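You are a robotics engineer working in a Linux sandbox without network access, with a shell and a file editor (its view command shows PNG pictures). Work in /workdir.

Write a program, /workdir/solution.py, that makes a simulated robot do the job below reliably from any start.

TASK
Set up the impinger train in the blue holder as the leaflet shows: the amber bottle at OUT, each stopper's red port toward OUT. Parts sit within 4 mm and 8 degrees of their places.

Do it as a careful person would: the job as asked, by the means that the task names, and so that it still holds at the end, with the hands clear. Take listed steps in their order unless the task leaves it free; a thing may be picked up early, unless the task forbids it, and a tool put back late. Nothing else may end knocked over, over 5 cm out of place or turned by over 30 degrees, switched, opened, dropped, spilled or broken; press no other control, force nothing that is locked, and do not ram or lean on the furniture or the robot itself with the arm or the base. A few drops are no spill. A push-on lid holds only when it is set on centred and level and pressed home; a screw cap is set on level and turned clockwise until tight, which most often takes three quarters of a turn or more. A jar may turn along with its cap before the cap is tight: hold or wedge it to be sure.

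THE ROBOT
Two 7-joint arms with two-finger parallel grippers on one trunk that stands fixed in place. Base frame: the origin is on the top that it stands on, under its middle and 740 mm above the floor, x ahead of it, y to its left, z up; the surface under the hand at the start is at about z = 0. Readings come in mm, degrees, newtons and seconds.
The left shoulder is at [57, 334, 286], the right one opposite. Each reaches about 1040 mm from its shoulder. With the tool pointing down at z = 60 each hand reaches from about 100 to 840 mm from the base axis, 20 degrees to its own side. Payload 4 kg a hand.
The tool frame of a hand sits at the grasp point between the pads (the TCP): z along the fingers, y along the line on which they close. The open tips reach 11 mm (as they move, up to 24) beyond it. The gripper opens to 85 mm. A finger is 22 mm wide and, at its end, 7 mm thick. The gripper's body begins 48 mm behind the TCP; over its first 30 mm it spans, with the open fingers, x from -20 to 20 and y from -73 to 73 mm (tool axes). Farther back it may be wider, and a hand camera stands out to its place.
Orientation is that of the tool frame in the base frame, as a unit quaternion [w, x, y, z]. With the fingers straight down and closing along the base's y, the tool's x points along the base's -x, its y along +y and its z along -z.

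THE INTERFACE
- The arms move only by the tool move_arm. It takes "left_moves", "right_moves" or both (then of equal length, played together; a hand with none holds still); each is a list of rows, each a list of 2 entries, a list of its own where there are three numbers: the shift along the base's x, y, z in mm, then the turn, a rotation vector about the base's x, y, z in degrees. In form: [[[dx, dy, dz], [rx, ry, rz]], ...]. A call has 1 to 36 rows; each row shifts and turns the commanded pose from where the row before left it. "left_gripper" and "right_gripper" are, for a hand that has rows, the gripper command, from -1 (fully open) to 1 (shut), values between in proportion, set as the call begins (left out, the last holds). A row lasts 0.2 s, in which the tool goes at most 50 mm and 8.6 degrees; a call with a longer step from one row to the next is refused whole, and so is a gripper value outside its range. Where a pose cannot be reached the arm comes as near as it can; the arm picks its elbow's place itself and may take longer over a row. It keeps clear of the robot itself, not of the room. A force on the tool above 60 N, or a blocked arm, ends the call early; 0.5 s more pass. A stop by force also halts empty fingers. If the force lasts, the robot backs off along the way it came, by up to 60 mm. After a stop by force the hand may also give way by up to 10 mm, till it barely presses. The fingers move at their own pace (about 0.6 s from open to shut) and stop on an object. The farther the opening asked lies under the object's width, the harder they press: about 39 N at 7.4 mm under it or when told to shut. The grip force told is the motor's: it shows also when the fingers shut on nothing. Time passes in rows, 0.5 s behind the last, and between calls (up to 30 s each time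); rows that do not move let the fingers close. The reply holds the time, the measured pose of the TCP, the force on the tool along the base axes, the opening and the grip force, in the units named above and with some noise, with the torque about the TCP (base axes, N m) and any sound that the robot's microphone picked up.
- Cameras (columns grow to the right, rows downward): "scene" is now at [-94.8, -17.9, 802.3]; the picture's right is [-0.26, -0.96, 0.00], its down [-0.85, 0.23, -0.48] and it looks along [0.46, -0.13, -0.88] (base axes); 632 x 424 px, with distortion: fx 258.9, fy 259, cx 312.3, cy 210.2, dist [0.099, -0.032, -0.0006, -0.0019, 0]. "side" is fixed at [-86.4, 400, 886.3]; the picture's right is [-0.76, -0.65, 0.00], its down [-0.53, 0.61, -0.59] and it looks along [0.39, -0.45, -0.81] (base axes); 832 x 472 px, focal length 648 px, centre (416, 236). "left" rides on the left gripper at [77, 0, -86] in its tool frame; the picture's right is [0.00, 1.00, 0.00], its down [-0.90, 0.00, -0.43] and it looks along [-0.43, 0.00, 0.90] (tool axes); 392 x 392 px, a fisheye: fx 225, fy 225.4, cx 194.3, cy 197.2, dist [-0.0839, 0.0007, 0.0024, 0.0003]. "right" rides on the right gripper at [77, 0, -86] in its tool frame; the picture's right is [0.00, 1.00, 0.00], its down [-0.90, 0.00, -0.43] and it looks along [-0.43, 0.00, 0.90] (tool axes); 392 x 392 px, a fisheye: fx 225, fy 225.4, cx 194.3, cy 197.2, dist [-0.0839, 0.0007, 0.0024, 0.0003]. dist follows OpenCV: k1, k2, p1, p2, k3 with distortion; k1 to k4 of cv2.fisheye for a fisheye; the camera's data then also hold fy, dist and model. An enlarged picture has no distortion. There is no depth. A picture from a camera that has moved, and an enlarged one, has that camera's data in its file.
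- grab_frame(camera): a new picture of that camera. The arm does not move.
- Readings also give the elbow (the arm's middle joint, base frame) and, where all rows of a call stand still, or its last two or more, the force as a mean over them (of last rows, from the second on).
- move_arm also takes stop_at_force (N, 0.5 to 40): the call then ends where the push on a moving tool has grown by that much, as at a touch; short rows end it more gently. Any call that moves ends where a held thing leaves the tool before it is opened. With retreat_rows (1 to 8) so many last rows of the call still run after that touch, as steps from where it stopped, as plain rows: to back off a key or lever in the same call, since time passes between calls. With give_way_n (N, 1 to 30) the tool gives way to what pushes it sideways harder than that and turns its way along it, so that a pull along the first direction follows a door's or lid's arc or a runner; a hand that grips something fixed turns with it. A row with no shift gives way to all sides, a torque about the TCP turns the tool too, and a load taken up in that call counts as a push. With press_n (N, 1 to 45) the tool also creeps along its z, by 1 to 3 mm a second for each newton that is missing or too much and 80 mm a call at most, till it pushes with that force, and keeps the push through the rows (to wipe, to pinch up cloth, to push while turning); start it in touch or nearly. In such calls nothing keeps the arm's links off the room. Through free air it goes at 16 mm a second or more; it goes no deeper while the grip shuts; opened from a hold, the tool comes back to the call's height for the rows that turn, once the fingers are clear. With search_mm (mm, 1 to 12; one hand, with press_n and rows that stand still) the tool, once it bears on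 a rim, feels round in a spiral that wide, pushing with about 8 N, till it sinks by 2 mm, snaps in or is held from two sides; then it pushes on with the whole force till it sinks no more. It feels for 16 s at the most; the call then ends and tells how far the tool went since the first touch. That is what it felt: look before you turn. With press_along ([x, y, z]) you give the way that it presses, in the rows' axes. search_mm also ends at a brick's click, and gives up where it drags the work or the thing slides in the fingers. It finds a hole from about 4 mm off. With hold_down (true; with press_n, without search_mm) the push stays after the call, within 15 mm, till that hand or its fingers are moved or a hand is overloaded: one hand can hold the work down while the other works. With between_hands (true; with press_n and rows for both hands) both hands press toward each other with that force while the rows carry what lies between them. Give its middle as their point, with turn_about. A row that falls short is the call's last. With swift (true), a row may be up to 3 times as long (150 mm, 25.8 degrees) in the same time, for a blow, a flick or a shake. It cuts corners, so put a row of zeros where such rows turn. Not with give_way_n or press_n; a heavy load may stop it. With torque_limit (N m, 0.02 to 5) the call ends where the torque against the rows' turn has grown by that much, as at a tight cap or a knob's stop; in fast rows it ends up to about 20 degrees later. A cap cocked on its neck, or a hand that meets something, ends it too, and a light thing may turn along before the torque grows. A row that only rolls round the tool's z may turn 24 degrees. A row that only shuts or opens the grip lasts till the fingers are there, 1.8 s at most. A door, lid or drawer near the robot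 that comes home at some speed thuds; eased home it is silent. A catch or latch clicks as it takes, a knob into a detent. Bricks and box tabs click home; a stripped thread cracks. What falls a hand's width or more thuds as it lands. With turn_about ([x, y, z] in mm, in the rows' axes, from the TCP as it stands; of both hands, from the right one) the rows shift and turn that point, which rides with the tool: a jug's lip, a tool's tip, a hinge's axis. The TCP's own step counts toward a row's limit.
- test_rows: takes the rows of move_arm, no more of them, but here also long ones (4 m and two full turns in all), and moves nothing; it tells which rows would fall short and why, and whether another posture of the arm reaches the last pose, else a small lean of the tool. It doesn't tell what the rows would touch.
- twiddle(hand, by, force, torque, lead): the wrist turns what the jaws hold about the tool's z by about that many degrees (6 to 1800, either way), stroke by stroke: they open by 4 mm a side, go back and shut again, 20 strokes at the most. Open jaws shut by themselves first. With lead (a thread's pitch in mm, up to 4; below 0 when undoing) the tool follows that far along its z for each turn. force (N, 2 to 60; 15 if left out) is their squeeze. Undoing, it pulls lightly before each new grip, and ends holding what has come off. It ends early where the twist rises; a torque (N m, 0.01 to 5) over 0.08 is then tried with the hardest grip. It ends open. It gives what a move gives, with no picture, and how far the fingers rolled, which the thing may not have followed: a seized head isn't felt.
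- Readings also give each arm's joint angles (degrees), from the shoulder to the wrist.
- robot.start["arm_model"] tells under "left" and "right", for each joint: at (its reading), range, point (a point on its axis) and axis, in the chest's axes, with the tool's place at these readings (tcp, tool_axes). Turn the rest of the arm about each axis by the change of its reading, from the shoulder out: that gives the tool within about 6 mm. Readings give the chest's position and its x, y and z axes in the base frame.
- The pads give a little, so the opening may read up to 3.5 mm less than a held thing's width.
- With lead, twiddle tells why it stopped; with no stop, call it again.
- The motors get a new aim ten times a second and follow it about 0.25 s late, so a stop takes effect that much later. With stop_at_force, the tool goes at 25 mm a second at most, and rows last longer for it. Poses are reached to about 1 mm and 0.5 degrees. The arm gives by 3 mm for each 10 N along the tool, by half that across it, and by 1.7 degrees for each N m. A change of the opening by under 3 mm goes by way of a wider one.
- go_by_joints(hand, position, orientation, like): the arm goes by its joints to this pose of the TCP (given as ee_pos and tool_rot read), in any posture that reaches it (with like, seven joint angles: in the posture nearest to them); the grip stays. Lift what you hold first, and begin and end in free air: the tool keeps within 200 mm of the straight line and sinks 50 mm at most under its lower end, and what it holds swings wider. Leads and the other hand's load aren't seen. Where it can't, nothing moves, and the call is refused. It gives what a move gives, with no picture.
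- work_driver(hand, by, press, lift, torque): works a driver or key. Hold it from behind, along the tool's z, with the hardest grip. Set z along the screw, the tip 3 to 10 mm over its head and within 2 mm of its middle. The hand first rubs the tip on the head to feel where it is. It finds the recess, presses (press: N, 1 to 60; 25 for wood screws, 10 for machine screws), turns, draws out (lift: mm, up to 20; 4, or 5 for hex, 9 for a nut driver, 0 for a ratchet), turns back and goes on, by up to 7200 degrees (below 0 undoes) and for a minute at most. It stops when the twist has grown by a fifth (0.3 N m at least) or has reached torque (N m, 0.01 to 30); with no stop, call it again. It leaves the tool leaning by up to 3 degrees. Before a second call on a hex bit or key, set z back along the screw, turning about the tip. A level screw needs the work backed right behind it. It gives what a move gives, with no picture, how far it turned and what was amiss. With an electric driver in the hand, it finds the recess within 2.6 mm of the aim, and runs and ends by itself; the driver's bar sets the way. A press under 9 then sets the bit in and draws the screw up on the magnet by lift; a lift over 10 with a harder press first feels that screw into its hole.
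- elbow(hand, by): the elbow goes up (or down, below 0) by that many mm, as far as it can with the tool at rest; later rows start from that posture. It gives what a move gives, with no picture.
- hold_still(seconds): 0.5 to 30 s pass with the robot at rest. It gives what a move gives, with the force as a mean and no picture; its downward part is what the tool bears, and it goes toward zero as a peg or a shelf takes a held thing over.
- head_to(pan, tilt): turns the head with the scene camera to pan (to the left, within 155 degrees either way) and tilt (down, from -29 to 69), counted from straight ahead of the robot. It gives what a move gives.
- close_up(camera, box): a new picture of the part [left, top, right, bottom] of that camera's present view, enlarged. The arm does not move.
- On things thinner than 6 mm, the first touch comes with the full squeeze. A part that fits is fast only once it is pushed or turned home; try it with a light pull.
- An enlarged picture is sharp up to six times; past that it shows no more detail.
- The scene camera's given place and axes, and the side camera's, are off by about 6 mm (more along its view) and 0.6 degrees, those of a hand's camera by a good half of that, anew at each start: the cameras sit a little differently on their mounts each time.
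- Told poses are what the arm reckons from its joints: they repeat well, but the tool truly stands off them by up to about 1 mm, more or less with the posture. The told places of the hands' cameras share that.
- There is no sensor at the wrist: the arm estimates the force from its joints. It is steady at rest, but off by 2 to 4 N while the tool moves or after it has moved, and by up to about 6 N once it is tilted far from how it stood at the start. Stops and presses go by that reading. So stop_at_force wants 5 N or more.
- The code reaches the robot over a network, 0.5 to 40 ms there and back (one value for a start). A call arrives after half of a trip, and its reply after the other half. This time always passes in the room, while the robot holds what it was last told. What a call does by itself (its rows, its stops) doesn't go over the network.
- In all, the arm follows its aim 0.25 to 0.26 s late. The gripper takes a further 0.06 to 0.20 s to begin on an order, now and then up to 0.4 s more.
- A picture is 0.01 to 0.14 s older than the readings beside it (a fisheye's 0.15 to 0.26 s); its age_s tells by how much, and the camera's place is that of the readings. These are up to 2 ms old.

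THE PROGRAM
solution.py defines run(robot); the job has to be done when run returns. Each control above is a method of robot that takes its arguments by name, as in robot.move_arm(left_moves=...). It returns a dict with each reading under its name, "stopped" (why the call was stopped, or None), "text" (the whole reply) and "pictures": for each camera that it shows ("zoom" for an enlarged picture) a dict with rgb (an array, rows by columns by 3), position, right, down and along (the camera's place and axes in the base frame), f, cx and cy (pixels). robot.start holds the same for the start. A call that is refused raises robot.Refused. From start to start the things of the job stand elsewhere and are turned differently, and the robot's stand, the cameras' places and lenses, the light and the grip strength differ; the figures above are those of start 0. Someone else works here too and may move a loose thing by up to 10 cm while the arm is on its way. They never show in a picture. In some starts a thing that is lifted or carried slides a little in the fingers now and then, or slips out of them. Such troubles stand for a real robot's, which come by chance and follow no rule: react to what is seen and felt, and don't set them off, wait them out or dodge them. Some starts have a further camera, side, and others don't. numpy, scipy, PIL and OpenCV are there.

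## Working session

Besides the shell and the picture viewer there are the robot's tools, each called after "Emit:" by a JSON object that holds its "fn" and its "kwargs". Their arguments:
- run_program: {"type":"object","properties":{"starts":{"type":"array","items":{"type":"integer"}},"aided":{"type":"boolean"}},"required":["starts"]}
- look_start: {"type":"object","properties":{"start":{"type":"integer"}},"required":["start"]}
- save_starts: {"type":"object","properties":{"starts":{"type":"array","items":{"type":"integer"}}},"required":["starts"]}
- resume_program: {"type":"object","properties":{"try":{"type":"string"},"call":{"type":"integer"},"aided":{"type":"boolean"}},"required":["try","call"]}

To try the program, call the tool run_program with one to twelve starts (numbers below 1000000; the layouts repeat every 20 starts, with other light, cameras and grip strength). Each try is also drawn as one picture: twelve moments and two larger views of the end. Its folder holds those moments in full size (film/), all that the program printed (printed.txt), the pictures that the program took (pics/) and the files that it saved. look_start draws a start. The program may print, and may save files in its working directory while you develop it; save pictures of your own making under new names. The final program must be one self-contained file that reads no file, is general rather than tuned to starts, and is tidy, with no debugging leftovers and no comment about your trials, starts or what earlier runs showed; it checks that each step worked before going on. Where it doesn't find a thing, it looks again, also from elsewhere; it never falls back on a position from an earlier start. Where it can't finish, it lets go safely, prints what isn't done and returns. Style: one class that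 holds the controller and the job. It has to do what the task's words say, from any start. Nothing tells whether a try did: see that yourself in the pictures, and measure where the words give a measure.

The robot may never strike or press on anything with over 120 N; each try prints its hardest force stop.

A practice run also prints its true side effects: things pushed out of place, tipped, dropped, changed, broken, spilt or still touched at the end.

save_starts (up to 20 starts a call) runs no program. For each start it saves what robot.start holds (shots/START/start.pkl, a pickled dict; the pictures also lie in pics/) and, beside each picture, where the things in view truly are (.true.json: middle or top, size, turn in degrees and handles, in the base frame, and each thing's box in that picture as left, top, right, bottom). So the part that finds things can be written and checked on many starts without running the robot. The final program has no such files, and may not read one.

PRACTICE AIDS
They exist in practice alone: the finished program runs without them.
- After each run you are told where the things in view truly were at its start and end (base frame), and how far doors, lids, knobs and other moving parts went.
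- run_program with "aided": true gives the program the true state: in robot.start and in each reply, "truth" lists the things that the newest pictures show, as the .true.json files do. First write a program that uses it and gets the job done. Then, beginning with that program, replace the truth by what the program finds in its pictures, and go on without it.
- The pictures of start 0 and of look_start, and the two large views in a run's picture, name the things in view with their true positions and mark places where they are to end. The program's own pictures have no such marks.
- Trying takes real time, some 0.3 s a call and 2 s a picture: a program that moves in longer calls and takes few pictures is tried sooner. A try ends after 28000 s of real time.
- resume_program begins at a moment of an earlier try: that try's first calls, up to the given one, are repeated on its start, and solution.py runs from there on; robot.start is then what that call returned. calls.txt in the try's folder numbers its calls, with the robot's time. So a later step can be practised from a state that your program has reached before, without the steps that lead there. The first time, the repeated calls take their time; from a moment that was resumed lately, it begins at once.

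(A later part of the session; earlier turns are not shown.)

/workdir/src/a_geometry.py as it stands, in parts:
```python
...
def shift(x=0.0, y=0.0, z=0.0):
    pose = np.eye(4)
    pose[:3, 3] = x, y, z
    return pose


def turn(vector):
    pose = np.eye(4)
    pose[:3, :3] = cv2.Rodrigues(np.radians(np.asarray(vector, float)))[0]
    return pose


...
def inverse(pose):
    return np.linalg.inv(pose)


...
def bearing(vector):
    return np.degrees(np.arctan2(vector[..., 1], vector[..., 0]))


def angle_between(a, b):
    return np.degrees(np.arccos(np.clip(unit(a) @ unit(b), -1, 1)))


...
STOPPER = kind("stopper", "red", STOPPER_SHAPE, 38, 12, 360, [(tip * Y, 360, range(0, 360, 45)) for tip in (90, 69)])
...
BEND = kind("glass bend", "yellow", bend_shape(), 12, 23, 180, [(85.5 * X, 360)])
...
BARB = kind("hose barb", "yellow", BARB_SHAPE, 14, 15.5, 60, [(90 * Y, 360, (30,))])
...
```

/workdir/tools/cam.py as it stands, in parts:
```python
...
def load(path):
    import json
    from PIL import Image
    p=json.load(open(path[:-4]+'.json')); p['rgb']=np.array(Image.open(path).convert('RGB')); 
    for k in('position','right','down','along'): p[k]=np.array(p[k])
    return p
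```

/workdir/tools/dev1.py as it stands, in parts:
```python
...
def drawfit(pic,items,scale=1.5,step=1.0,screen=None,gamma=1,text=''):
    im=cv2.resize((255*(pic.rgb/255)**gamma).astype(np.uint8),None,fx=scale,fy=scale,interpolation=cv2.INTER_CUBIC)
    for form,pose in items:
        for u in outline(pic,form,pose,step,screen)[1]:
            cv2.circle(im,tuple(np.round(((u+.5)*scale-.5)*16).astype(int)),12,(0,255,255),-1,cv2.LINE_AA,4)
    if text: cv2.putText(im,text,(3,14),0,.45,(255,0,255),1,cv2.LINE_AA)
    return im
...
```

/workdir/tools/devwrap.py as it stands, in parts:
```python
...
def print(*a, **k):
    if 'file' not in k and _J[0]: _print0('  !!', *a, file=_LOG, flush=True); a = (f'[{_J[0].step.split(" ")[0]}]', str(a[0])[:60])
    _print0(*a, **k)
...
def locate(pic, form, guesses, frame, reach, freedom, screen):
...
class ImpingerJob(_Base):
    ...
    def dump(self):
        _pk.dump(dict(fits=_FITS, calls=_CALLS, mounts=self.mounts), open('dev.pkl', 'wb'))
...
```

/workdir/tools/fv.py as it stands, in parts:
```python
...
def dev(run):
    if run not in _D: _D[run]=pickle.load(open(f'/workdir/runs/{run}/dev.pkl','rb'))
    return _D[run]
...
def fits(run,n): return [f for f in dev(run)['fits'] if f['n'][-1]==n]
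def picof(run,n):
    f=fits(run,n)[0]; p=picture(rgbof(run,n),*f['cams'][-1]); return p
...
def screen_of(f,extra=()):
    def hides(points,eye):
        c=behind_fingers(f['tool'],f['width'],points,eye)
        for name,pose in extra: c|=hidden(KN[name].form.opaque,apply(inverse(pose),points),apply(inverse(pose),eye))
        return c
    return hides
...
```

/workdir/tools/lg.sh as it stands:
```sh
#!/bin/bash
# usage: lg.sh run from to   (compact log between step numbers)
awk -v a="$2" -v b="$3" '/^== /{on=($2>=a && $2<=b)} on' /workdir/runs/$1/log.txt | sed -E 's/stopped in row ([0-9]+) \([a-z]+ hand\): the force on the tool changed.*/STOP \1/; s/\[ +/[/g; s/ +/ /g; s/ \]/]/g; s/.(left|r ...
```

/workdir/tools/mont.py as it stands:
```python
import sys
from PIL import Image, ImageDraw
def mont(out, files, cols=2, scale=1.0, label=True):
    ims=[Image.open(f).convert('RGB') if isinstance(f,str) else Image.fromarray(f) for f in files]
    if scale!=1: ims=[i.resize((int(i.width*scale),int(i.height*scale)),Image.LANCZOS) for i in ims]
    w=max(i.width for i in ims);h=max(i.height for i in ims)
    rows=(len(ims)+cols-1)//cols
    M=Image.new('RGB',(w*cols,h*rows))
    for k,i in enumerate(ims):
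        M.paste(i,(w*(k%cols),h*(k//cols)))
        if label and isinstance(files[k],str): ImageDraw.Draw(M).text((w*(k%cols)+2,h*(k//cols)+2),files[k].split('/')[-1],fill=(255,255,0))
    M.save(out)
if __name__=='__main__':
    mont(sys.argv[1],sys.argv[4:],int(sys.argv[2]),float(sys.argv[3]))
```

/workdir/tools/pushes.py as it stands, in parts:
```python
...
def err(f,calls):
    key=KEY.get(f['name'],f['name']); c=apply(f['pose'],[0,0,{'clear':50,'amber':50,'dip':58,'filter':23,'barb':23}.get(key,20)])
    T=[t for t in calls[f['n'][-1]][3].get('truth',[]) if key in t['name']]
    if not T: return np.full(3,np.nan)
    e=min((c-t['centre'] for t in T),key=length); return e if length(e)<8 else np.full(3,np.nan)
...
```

View /workdir/tmp/a1.png

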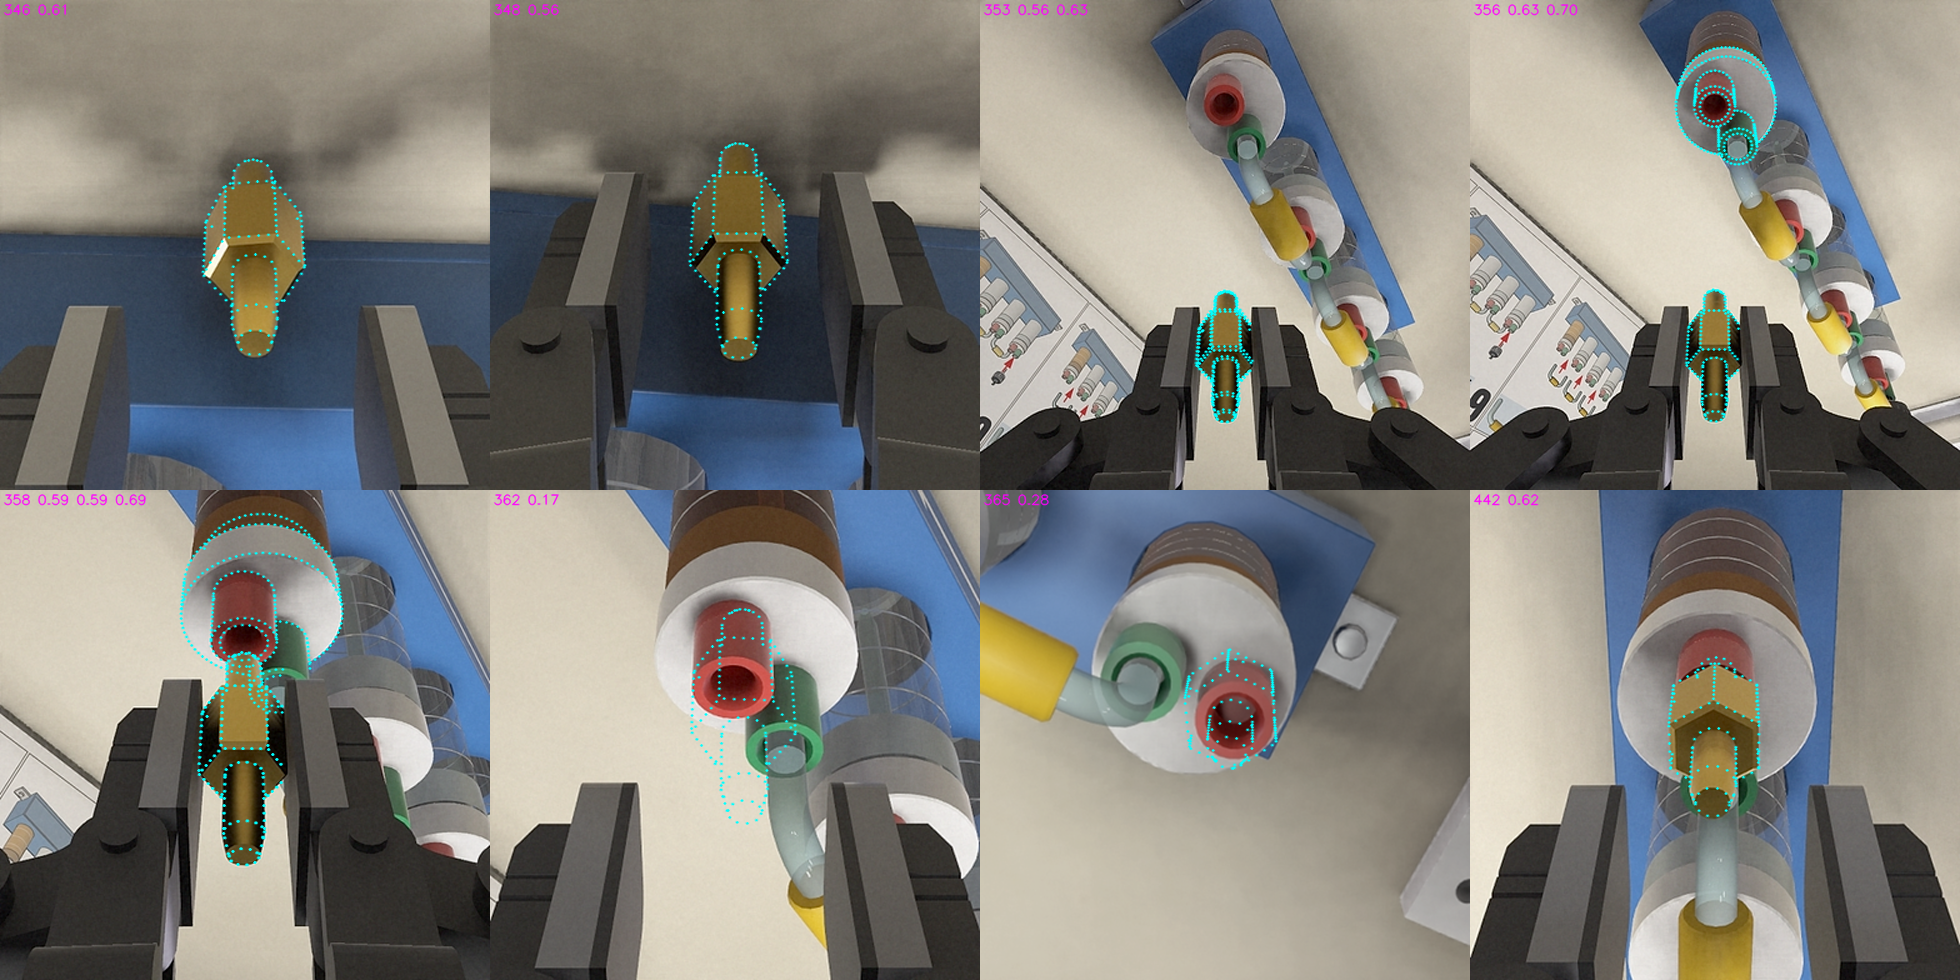

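View /workdir/tmp/a.png

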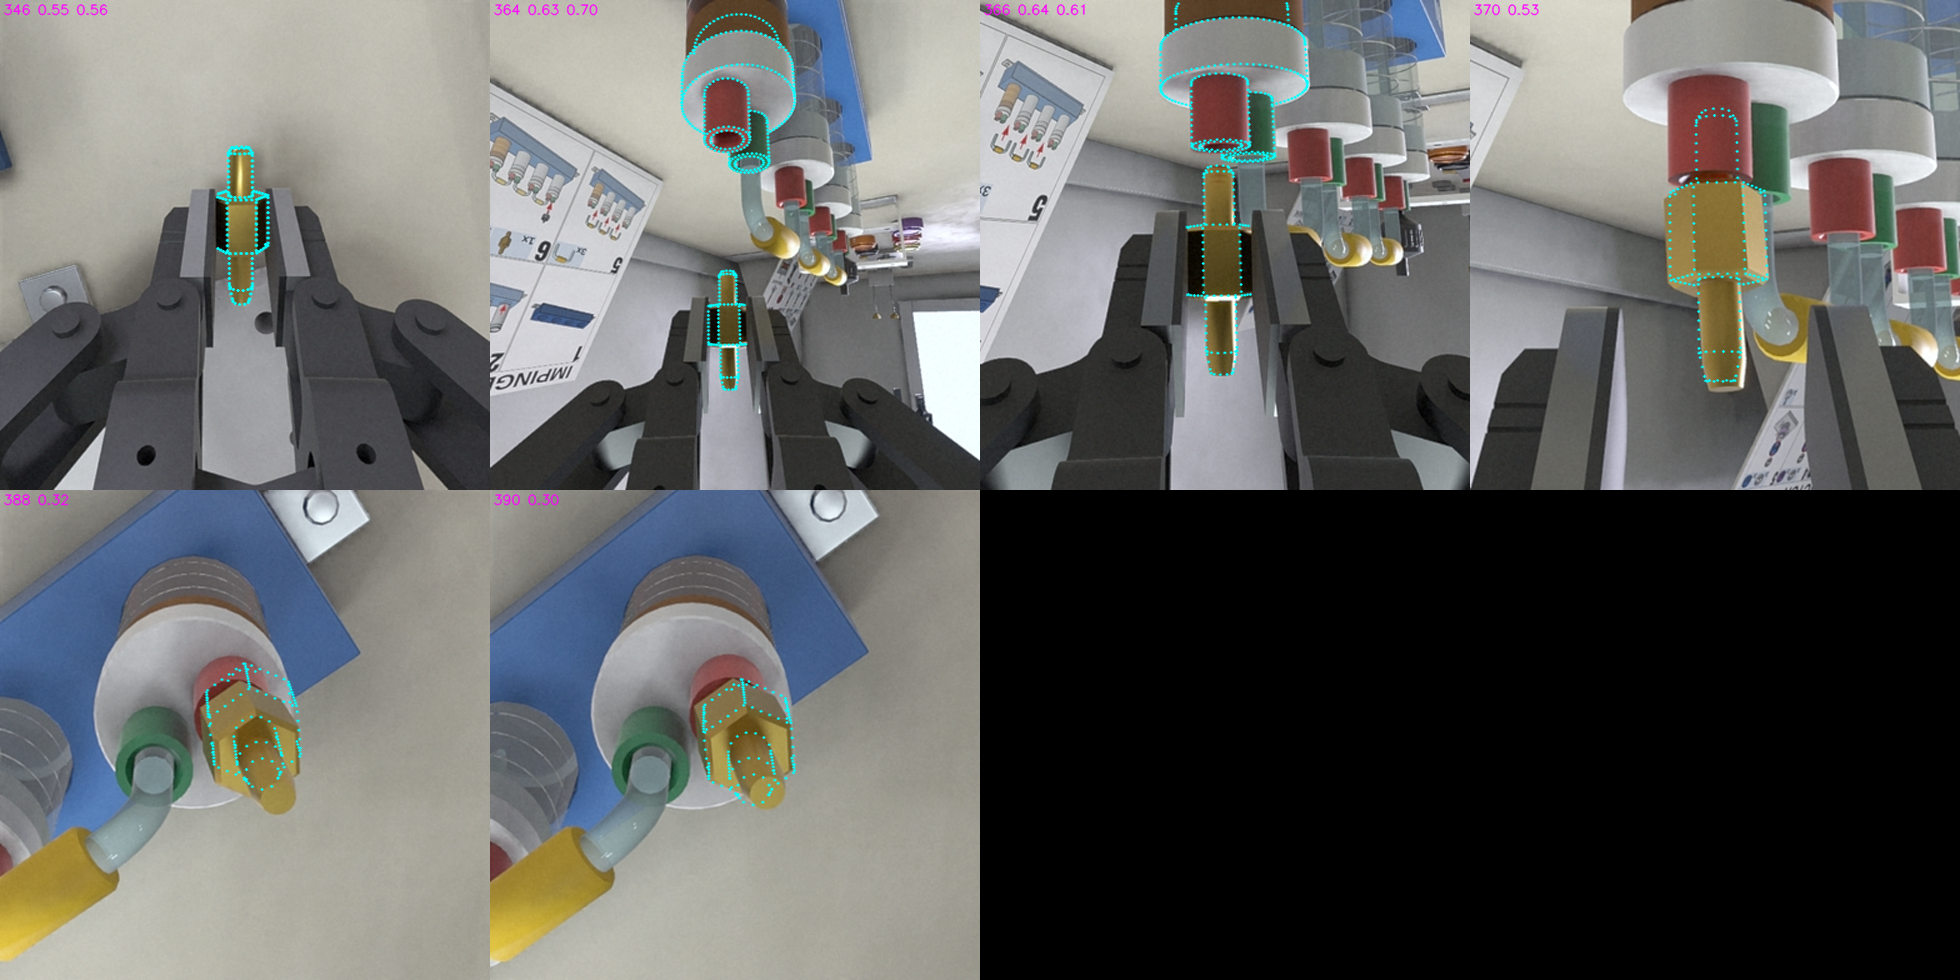

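```bash
cd /workdir && ls runs/009_start16 runs/009_start16/film; cat > tools/t20.py <<'E'
exec(open('tools/fv.py').read().split("if __name__")[0])
D=dev('009_start16')
for n,c,k,r in D['calls']:
    if n in (357,359,360,361): print(n,c,{a:b for a,b in k.items() if 'moves' not in a}); print(r['text'][:700]); print([ (t['name'],t['centre'],t['yaw'],t['tilt']) for t in r.get('truth',[]) if t['centre'][1]<-150 and t['centre'][2]>50])
run='009_start3'
for n in (388,390):
    f=fits(run,n)[0]; pic=picof(run,n)
    G=[f['guess']@shift(z=12+dz)@turn((a,b,0))@turn(y*Z)@shift(z=-12) for a in range(-12,13,4) for b in range(-12,13,4) for y in (0,15,30,45) for dz in (0,)]
    p,s=locate(pic,BARB.form,G,shift(z=12),(3,3,0),[2,2,2,4,4,8],None)
    print(n,s,p[:3,3],f['guess'][:3,3],angle_between(p[:3,2],Z),p[:3,2],bearing(p[:3,0]))
    print([(a,b[:3,3]) for a,b in f['parts'] if 'stopper' in a][-1])
    cv2.imwrite(f'tmp/b{n}.png',drawfit(pic,[(BARB.form,p)],2)[...,::-1])
E
python3 tools/t20.py; tail -c 1500 runs/009_start16/printed.txt
```

```text
runs/009_start16:
calls.txt
dev.pkl
film
film.png
log.txt
pics
printed.txt
solution.py

runs/009_start16/film:
00_0s.png
01_26s.png
02_57s.png
03_103s.png
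04_178s.png
05_232s.png
06_328s.png
07_412s.png
08_576s.png
09_797s.png
10_890s.png
11_1011s.png
357 move_arm {'stop_at_force': 9}
t: 828.2
left_ee_pos: [309.8, -221.1, 183.3]
left_tool_rot: [0.117, -0.497, 0.857, 0.066]
left_ft_force: [0.5, 1.4, -1.2]
left_moment: [0.15, 0.08, -0.09]
left_width: 16.0
left_grip_force: 15.9
left_joint angles: [64.5, 56.8, -22.0, 42.7, 28.5, 94.5, 40.3]
left_elbow: [216.0, 16.0, 518.9]
right_ee_pos: [299.3, -619.7, 420.1]
right_tool_rot: [0.001, 0.94, 0.34, 0.004]
right_ft_force: [1.0, 0.6, 1.1]
right_moment: [0.0, 0.03, -0.01]
right_width: 19.9
right_grip_force: 0.0
right_joint angles: [-62.4, 9.0, -14.2, 76.2, 1.8, 94.8, 88.4]
right_elbow: [85.1, -390.0, 702.1]
left joints allow a turn about the tool's z of: [140.0, -230.0]
chest position: [0.0, -0.3, 286.0]
chest axes: [[1.0, 0.0, 0.0]
[('dip tube', [316.0, -196.0, 76.0], 180.0, 0), ('impinger stopper', [315.0, -204.0, 114.0], -90.0, 0), ('amber impinger bottle', [315.0, -203.0, 56.0], 98.0, 0), ('glass bend', [316.0, -172.0, 142.0], 90.0, 0)]
359 move_arm {'stop_at_force': 12}
t: 833.6
left_ee_pos: [310.2, -221.5, 166.3]
left_tool_rot: [0.117, -0.499, 0.856, 0.063]
left_ft_force: [-0.6, 1.5, -0.5]
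left_moment: [0.12, 0.03, 0.01]
left_width: 15.6
left_grip_force: 15.3
left_joint angles: [64.3, 57.2, -21.7, 45.0, 28.5, 91.8, 39.2]
left_elbow: [218.0, 15.0, 516.1]
right_ee_pos: [299.3, -619.7, 420.1]
right_tool_rot: [0.001, 0.94, 0.34, 0.004]
right_ft_force: [1.5, 2.0, 0.3]
right_moment: [-0.18, 0.07, 0.01]
right_width: 19.9
right_grip_force: 0.1
right_joint angles: [-62.4, 9.0, -14.2, 76.2, 1.8, 94.8, 88.4]
right_elbow: [85.1, -390.0, 702.1]
left joints allow a turn about the tool's z of: [140.0, -230.0]
chest position: [0.0, -0.3, 286.0]
chest axes: [[1.0, 0.0, 0.0
[('dip tube', [315.0, -195.0, 76.0], -180.0, 0), ('impinger stopper', [315.0, -204.0, 114.0], -89.0, 0), ('amber impinger bottle', [315.0, -203.0, 56.0], 98.0, 0), ('glass bend', [315.0, -172.0, 142.0], 89.0, 0)]
360 move_arm {'left_gripper': 0.43529411764705883}
t: 835.1
left_ee_pos: [310.3, -221.6, 166.4]
left_tool_rot: [0.117, -0.498, 0.857, 0.069]
left_ft_force: [-1.2, 1.1, -0.2]
left_mean force: [-1.09, 1.16, -0.38]
left_moment: [0.08, -0.03, -0.07]
left_width: 23.8
left_grip_force: 0.1
left_joint angles: [64.4, 57.9, -21.7, 43.5, 28.4, 93.1, 39.8]
left_elbow: [217.9, 12.1, 512.0]
right_ee_pos: [299.3, -619.6, 420.1]
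right_tool_rot: [0.001, 0.94, 0.34, 0.004]
right_ft_force: [1.5, 2.0, 0.0]
right_mean force: [1.56, 1.92, -0.21]
right_moment: [-0.14, 0.02, 0.05]
right_width: 19.9
right_grip_force: 0.0
right_joint angles: [-62.4, 9.0, -14.2, 76.2, 1.8, 94.8, 88.4]
right_elbow: [85.1, -390.0, 702.1]
left joints allow a turn about the tool's z of: [
[('dip tube', [315.0, -195.0, 76.0], 178.0, 0), ('impinger stopper', [315.0, -204.0, 114.0], -89.0, 0), ('amber impinger bottle', [315.0, -203.0, 56.0], 98.0, 0), ('glass bend', [315.0, -171.0, 142.0], 88.0, 0)]
361 move_arm {}
t: 837.0
left_ee_pos: [304.3, -230.6, 205.0]
left_tool_rot: [0.116, -0.498, 0.857, 0.069]
left_ft_force: [-0.6, 2.6, -0.5]
left_moment: [0.01, -0.1, -0.07]
left_width: 23.8
left_grip_force: 0.2
left_joint angles: [66.3, 58.0, -21.4, 35.7, 28.2, 99.9, 41.8]
left_elbow: [208.0, 7.0, 510.9]
right_ee_pos: [299.3, -619.7, 420.1]
right_tool_rot: [0.001, 0.94, 0.34, 0.004]
right_ft_force: [1.4, 2.1, -0.1]
right_moment: [-0.18, 0.01, 0.1]
right_width: 19.9
right_grip_force: 0.1
right_joint angles: [-62.4, 9.0, -14.2, 76.2, 1.8, 94.8, 88.4]
right_elbow: [85.1, -390.0, 702.1]
left joints allow a turn about the tool's z of: [140.0, -230.0]
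chest position: [0.0, -0.3, 286.0]
chest axes: [[1.0, 0.0, 0.0]
[('dip tube', [315.0, -195.0, 76.0], 178.0, 0), ('impinger stopper', [315.0, -204.0, 114.0], -89.0, 0), ('amber impinger bottle', [315.0, -203.0, 56.0], 98.0, 0), ('glass bend', [315.0, -171.0, 142.0], 88.0, 0)]
388 0.596673779204536 [ 314.12 -510.28  121.03] [ 314.38 -511.19  122.  ] 6.959102118954374 [-0.08 -0.09  0.99] 89.56864174405392
('stopper with its dip tube', array([ 314.35, -502.69,   94.  ]))
390 0.6061207833903924 [ 314.06 -510.47  120.91] [ 314.38 -511.19  122.  ] 7.056620839640384 [-0.09 -0.09  0.99] 89.43906455679661
('stopper with its dip tube', array([ 314.35, -502.69,   94.  ]))
[3] the amber bottle does not go in
[3] the amber bottle slid in the fingers
[12] the glass bend slid in the fingers
[14] the glass bend slid in the fingers
[16] the hose barb slid in the fingers
[16] the hose barb does not show in its place
[16] the arm was stopped: stopped in row 7 (right hand): the forc
[36] the train is set up
```

```bash
cd /workdir && cat > tools/t21.py <<'E'
exec(open('tools/dev.py').read())
for run in sys.argv[1:]:
    D=pickle.load(open(f'runs/{run}/dev.pkl','rb'))
    last={}; hist=[]
    for n,c,k,r in D['calls']:
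        for t in r.get('truth',[]):
            if 'filter' in t['name'] and 138<t['centre'][2]<150:
                e=(t['centre'][2],t['tilt'])
                if not hist or hist[-1][1:]!=e: hist.append((n,*e))
    T=[r['truth'] for n,c,k,r in D['calls'] if len(r.get('truth',[]))>=12]
    print(run,hist[:9], 'max tilt others', max([t['tilt'] for t in T[-1] if t['centre'][2]>52 and 'filter' not in t['name']]))
E
python3 tools/t21.py $(cd runs; ls -d 009_* 008_* 007_*); python3 - <<'E'
import pickle
D=pickle.load(open('/workdir/runs/009_start16/dev.pkl','rb'))
for n,c,k,r in D['calls']:
    if n in (359,360,336,337,338): print(n,c,[l for l in r['text'].split('\n') if not l.startswith(('left_','right_','chest','head'))], r['stopped'])
E
tools/lg.sh 009_start16 12 15 | grep -E "saf12|heard|==" | cut -c1-150
```

```text
007_start0 [(492, 145.0, 1), (508, 145.0, 0), (535, 145.0, 1), (546, 145.0, 0), (557, 149.0, 0), (561, 145.0, 0), (563, 149.0, 0), (567, 144.0, 1)] max tilt others 6
007_start6 [] max tilt others 6
008_start0 [] max tilt others 16
008_start19 [] max tilt others 0
008_start2 [] max tilt others 0
008_start20 [] max tilt others 0
008_start3 [(327, 145.0, 0)] max tilt others 0
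008_start5 [] max tilt others 10
008_start6 [] max tilt others 16
008_start7 [] max tilt others 0
009_start1 [] max tilt others 3
009_start10 [(320, 145.0, 0)] max tilt others 0
009_start13 [(444, 145.0, 0)] max tilt others 0
009_start14 [(327, 145.0, 0)] max tilt others 0
009_start15 [(332, 145.0, 0)] max tilt others 0
009_start16 [(339, 145.0, 1), (340, 145.0, 0)] max tilt others 0
009_start18 [] max tilt others 0
009_start19 [(371, 145.0, 1), (372, 145.0, 0)] max tilt others 0
009_start3 [(331, 145.0, 0)] max tilt others 0
009_start4 [(328, 145.0, 0)] max tilt others 0
009_start5 [] max tilt others 0
009_start8 [(355, 145.0, 0)] max tilt others 0
336 close_up ['1.65 times; it has an f, cx and cy of its own'] None
337 move_arm ['t: 790.8', "left joints allow a turn about the tool's z of: [220.0, -260.0]"] None
338 close_up ['2.73 times; it has an f, cx and cy of its own'] None
359 move_arm ['t: 833.6', "left joints allow a turn about the tool's z of: [140.0, -230.0]", "stopped in row 21 (left hand): the force on the tool changed by as much as was asked; the commanded pose now lies on the row's line, as far along as the tool got"] stopped in row 21 (left hand): the force on the tool changed by as much as was asked; the commanded pose now lies on the row's line, as far along as the tool got
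360 move_arm ['t: 835.1', "left joints allow a turn about the tool's z of: [140.0, -230.0]", 'heard: thud, thud'] None
== 12 fill glass bend try 1 real 1239 cpu 100
== 12 fill glass bend try 2 real 1268 cpu 101
285 t674 r 23 [0.5 0 -31.3] {saf12} -> [317.7 -47.6 169.3] F [0.1 -0.1 -0.3] w 12.1 17.7 STOP 19
== 13 fill glass bend try 1 real 1306 cpu 103
301 t709 r 23 [-0.5 0.1 -31.4] {saf12} -> [317.4 -109.6 170.4] F [0.7 0.3 -0.1] w 12.1 15.2 STOP 18
== 14 fill glass bend try 1 real 1374 cpu 109
== 14 fill glass bend try 2 real 1422 cpu 115
323 t765 l 23 [-0.1 0.3 -31.6] {saf12} -> [317.3 -173.5 169.5] F [-0.2 -0.4 -1.7] w 12.1 18.1 STOP 22
== 15 fill inlet filter try 1 real 1461 cpu 121
339 t796 l 23 [0.3 -0.4 -31.3] {saf12} -> [315.7 -8 163] F [-0.8 -0.3 -0.6] w 22.6 20.1 STOP 20
```

```bash
cd /workdir && python3 tools/slides.py $(cd runs; ls -d 009_* 008_* 007_*) | cut -c1-150; grep -B1 "slid in" runs/009_*/log.txt | grep "fit" | sed -E 's/runs.009_//; s/.log.txt-//; s/\[ +/[/g; s/ +/ /g' | cut -c1-190
```

```text
007_start0 15 carries
    amber impinger bottle call 144 rows 8 slide [-0.9   0.35 17.  ] tilt 0->1 grip 38.6
    amber impinger bottle call 147 rows 15 slide [-3.05 -0.29 -0.74] tilt 1->4 grip 38.6
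    amber impinger bottle call 150 rows 4 slide [ 2.33 -0.5  -5.5 ] tilt 5->5 grip 38.3
    amber impinger bottle call 151 rows 3 slide [ 1.74 -0.   -3.37] tilt 5->4 grip 38.8
    glass bend call 426 rows 24 slide [ 0.21 -2.22 -1.31] tilt 0->9 grip 30.7
007_start6 15 carries
008_start0 11 carries
008_start19 16 carries
008_start2 16 carries
    clear impinger bottle LOST call 83 at [241.  302.  127.3] stopped in row 6 (right hand): the held thing left the tool; the commanded pose is now t
    impinger stopper call 192 rows 22 slide [-2.71  0.81 -0.58] tilt 0->3 grip 33.9
008_start20 12 carries
    clear impinger bottle call 65 rows 6 slide [-0.55 -0.63 21.3 ] tilt 0->1 grip 32.1
008_start3 16 carries
    impinger stopper call 182 rows 19 slide [-2.54 -0.16 -0.4 ] tilt 0->2 grip 42.9
    glass bend call 267 rows 14 slide [-1.6  -2.17 -1.01] tilt 1->9 grip 30.5
    glass bend call 286 rows 28 slide [1.14 0.42 0.1 ] tilt 1->10 grip 31.8
008_start5 14 carries
    dip tube call 258 rows 36 slide [-1.99  0.06 -0.39] tilt 0->0 grip 31.1
008_start6 15 carries
008_start7 12 carries
009_start1 16 carries
    clear impinger bottle call 68 rows 26 slide [-1.76  0.97 -0.2 ] tilt 0->0 grip 22.2
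    dip tube LOST call 252 at [406.1  59.3 189.9] stopped in row 7 (right hand): the held thing left the tool; the commanded pose is now the measured 
    glass bend call 284 rows 21 slide [ 0.09 -1.4  -0.6 ] tilt 0->6 grip 17.9
009_start10 17 carries
    clear impinger bottle call 66 rows 26 slide [-1.05  1.77 -0.29] tilt 0->0 grip 38.7
    amber impinger bottle call 119 rows 26 slide [-0.75  1.55  1.1 ] tilt 0->0 grip 37.8
009_start13 17 carries
009_start14 17 carries
009_start15 17 carries
    clear impinger bottle call 106 rows 12 slide [ 0.95 -0.21  0.13] tilt 10->0 grip 44.4
    amber impinger bottle call 123 rows 29 slide [ 0.04  1.9  -0.2 ] tilt 0->1 grip 44.0
009_start16 18 carries
    glass bend call 278 rows 21 slide [-0.48 -1.27  0.4 ] tilt 1->5 grip 17.2
009_start18 15 carries
009_start19 19 carries
    inlet filter call 364 rows 29 slide [-0.02  0.63  0.08] tilt 90->2 grip 33.0
009_start3 17 carries
    clear impinger bottle call 66 rows 6 slide [ 4.45  0.42 26.73] tilt 0->1 grip 42.2
    clear impinger bottle call 67 rows 21 slide [ 1.26 -1.19  2.73] tilt 1->1 grip 43.2
    impinger stopper call 156 rows 18 slide [-3.21 -0.4  -1.09] tilt 0->2 grip 42.5
009_start4 17 carries
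    clear impinger bottle call 67 rows 26 slide [ 2.03 -0.18  1.  ] tilt 1->1 grip 28.8
    impinger stopper call 137 rows 27 slide [ 1.03 -2.32  0.2 ] tilt 0->0 grip 34.4
    dip tube call 220 rows 36 slide [ 1.51 -1.76  0.5 ] tilt 0->0 grip 28.9
    dip tube call 254 rows 36 slide [ 1.69 -1.5   0.4 ] tilt 0->0 grip 24.5
009_start5 14 carries
    dip tube call 203 rows 36 slide [-1.89 -0.97 -0.1 ] tilt 0->0 grip 31.5
009_start8 18 carries
    impinger stopper LOST call 137 at [477.3 337.4 185.3] stopped in row 7 (left hand): the held thing left the tool; the commanded pose is now the me
    impinger stopper call 216 rows 22 slide [ 0.22  0.74 -0.92] tilt 67->3 grip 20.7
start1 fit #285 check_grip glass bend s 0.69 d [0.2 -1. -0.1] r [-5.1 -0.2 -0.9] c [317.8 -204.3 178.9] err [0.8 0.7 -1.1] yaw 89.5/-90.0 tilt 5.4/6
start13 fit #156 check_grip* stopper s 0.65 d [3.3 0. -3.2] r [0.1 -0.2 -3.2] c [277.3 -14. 167.8] err [-1.7 3. -3.2] yaw -93.4/-92.0 tilt 0.3/0
start13 fit #275 check_grip* glass bend s 0.53 d [2.7 0.2 -3. ] r [2. 7.8 -1.9] c [314.1 -1.1 176.2] err [0.1 0.9 -2.8] yaw -92.1/90.0 tilt 8.1/3
start14 fit #305 check_grip* glass bend s 0.52 d [0.2 -0.9 -2. ] r [-1.4 -2.4 -1.5] c [264.9 -76.8 207.2] err [0.9 1.2 -1.8] yaw 88.6/90.0 tilt 2.4/0
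start14 fit #377 check_grip* hose barb s 0.50 d [10.3 0.6 -0. ] r [0.1 -2.1 0.6] c [237.2 -112.1 191.5] yaw 150.7 tilt 2.2
start14 fit #382 check_grip* hose barb s 0.55 d [-2.6 0.5 -0.2] r [-0.3 -0. 0.2] c [265.4 -162.5 161.9] yaw 150.1 tilt 0.3
start14 fit #385 check_grip* hose barb s 0.55 d [0.5 0.2 -0.4] r [-0.8 1. 3.5] c [242.9 -119.1 191.3] yaw 153.5 tilt 1.4
start16 fit #128 check_grip* amber bottle s 0.83 d [0.5 -0.2 7.2] r [0.4 -0.2 -0. ] c [314. -201.7 135.2] err [-1. 1.3 0.2] yaw 104.9/98.0 tilt 0.3/1
start16 fit #279 check_grip glass bend s 0.63 d [-1.2 1. -0.1] r [-4.5 -0.7 1.3] c [314.8 -4.1 178.8] err [-1.2 -1.1 -0.2] yaw -89.4/89.0 tilt 4.3/5
start16 fit #317 check_grip* glass bend s 0.61 d [0.8 -0.1 -1. ] r [-7. 0.7 -0.7] c [316.8 -171.6 158. ] err [-1.2 1.4 -2. ] yaw 88.5/88.0 tilt 6.9/7
start16 fit #353 check_grip* hose barb s 0.63 d [6.8 0.5 -5. ] r [0.1 5.1 -0.4] c [340.9 -165. 198.1] yaw -90.2 tilt 5.4
start19 fit #347 check_grip* inlet filter s 0.67 d [5. 0.2 0.7] r [1.4 3.1 0. ] c [161.7 234.7 37.1] err [-2.3 -2.3 -1.9] yaw 84.1/-3.0 tilt 91.6/91
start19 fit #365 check_grip* inlet filter s 0.66 d [0.6 1.1 6.1] r [-0.1 2.7 0. ] c [314.5 89.6 187.6] err [-0.5 -0.4 3.6] yaw -60.0/62.0 tilt 2.9/2
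start3 fit #68 check_grip* clear bottle s 0.60 d [-1.2 0.9 -29.3] r [0.4 -1.6 0. ] c [252.5 -285.4 98.8] err [-2.5 -0.4 0.8] yaw -59.8/166.0 tilt 1.8/1
start3 fit #157 check_grip stopper s 0.69 d [2.9 1.2 0.1] r [-0.1 -2.4 2.8] c [276.3 -316.1 171.2] err [-2.7 0.9 -0.8] yaw -86.7/-87.0 tilt 2.4/2
start3 fit #346 check_grip* hose barb s 0.56 d [-0.2 -0.7 0.4] r [0.2 -4.1 -1. ] c [421.7 -569.9 36.2] yaw -22.9 tilt 86.2
start5 fit #309 check_grip* glass bend s 0.59 d [6.5 -1. -6.6] r [1.4 -2.8 -0.5] c [155.5 46. 28.1] err [-6.5 0. -6.9] yaw 9.0/10.0 tilt 84.0/85
start8 fit #316 check_grip* glass bend s 0.62 d [6.7 -0.1 -5.4] r [0.6 4. -0.3] c [267.6 44.5 153.5] err [1.6 3.5 -5.5] yaw 91.1/-89.0 tilt 4.3/0
```

```bash
cd /workdir && cat tools/t19.py; grep -c "check_grip " runs/009_*/log.txt
```

```text
exec(open('tools/fv.py').read().split("if __name__")[0])
exec(open('tools/pushes.py').read().split("if __name__")[0].split('\n',1)[1])
S=defaultdict(list)
for run in ('008_start0','008_start2','008_start3','008_start7','008_start19','008_start20'):
    D=dev(run); calls={c[0]:c for c in D['calls']}; seen={}
    for f in D['fits']:
        if f['name']!='note' and f['who']=='check_grip' and 'try 1' in f['step']: seen.setdefault(f['step'],[]).append(f)
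    for step,F in seen.items():
        if len(F)<2: continue
        for zf in (1.5,.25,.1):
            hp=inverse(F[0]['tool'])@F[0]['guess']
            for f in F[:2]:
                pic=picof(run,f['n'][-1]); fr=np.array(f['freedom'],float); fr[2]=zf
                p,s=locate(pic,FORMS[f['name']],[f['tool']@hp],f['frame'],f['reach'],fr,screen_of(f)); hp=inverse(f['tool'])@p
            e=err({**f,'pose':p},calls); cam=unit(f['tool'][:3,0]*[1,1,0]); 
            S[(f['name'],zf)].append([s,e@cam,e@np.cross(Z,cam),e[2]])
for k in sorted(S):
    a=np.array(S[k]); print(k,len(a),np.nanmean(a,0),np.nanstd(a,0))
runs/009_start1/log.txt:29
runs/009_start10/log.txt:34
runs/009_start13/log.txt:36
runs/009_start14/log.txt:43
runs/009_start15/log.txt:34
runs/009_start16/log.txt:44
runs/009_start18/log.txt:30
runs/009_start19/log.txt:38
runs/009_start3/log.txt:38
runs/009_start4/log.txt:34
runs/009_start5/log.txt:30
runs/009_start8/log.txt:34
```

```bash
cd /workdir && cat tools/pushes.py | head -20; cat > tools/t22.py <<'E'
# replay check_grip from the nominal grasp: narrow and wide fits with truth errors
exec(open('tools/fv.py').read().split("if __name__")[0])
exec(open('tools/pushes.py').read().split("if __name__")[0].split('\n',1)[1])
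out=[]
for run in sys.argv[2:]:
    D=dev(run); calls={c[0]:c for c in D['calls']}; base=None; lastn=None
    for f in D['fits']:
        if f['name']=='note': continue
        if f['who']=='grip': base=None
        if f['who']!='check_grip': continue
        if base is None: base=inverse(f['tool'])@f['guess']
        n=f['n'][-1]; pic=picof(run,n); what=KN[f['name']]; pose=f['tool']@base; frame=f['frame']; screen=screen_of(f)
        rolling = X * (what is BEND and f['width'] < 20) + Z * (what is STOPPER)
        turns = np.array([0.5, 1.5, 1.5 * (what.period > 15)])
        found, score = locate(pic, what.form, [pose], frame, (1.8, 1.2, 0), [1, 0.7, 0.2, *turns + rolling], screen)
        rec=dict(run=run,n=n,name=f['name'],score=score,found=found,pose=pose,frame=frame,eye=pic.eye,e0=err({**f,'pose':pose},calls),e1=err({**f,'pose':found},calls))
        if score<0.66:
            rolls = range(-24, 25, 8) if rolling.any() else [0]
            drops = range(0, 25 if what.width == 36 else 9, 8)
            guesses = [pose @ frame @ shift(z=-drop) @ turn(tilt * Y) @ turn(roll * rolling) @ inverse(frame) for drop in drops for tilt in range(-24, 25, 6) for roll in rolls]
            slid, better = locate(pic, what.form, guesses, frame, (7, 0, 4.2), [3, 0.7, 4.5, *turns + 3 * Y + 5 * rolling], screen)
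            rec.update(slid=slid,better=better,e2=err({**f,'pose':slid},calls))
        out.append(rec)
pickle.dump(out,open(sys.argv[1],'wb'))
E
(python3 tools/t22.py tmp/cg1.pkl 009_start{1,3,4,5,8,10} 008_start{3,20,2} & python3 tools/t22.py tmp/cg2.pkl 009_start{13,14,15,16,18,19} 007_start0 008_start{19,7}; wait) 2>&1 | tail
```

```text
exec(open('tools/dev.py').read())
from collections import defaultdict
KEY={'clear bottle':'clear','amber bottle':'amber','dip tube':'dip','glass bend':'bend','inlet filter':'filter','hose barb':'barb','fitted':'stopper','head':'dip'}
def err(f,calls):
    key=KEY.get(f['name'],f['name']); c=apply(f['pose'],[0,0,{'clear':50,'amber':50,'dip':58,'filter':23,'barb':23}.get(key,20)])
    T=[t for t in calls[f['n'][-1]][3].get('truth',[]) if key in t['name']]
    if not T: return np.full(3,np.nan)
    e=min((c-t['centre'] for t in T),key=length); return e if length(e)<8 else np.full(3,np.nan)
if __name__=='__main__':
  S=defaultdict(list)
  for run in sorted(glob.glob(f'runs/{sys.argv[1]}_*')):
    D=pickle.load(open(run+'/dev.pkl','rb')); calls={c[0]:c for c in D['calls']}
    first={}
    for f in D['fits']:
        if f['name']=='note': continue
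        k=(f['step'],f['who'],f['name']); i=first[k]=first.get(k,-1)+1
        if 'try 1' in f['step'] and '*' not in f['who']:
            e=err(f,calls); cam=f['tool'][:3,0]; e2=[e@unit(cam*[1,1,0]),e@np.cross(Z,unit(cam*[1,1,0])),e[2]]
            S[(f['who'],f['name'],min(i,3))].append([f['score'],*e2])
  for k in sorted(S):
Traceback (most recent call last):
  File "/workdir/tools/t22.py", line 9, in <module>
    if f['who']=='grip': base=None
       ~^^^^^^^
KeyError: 'who'
```

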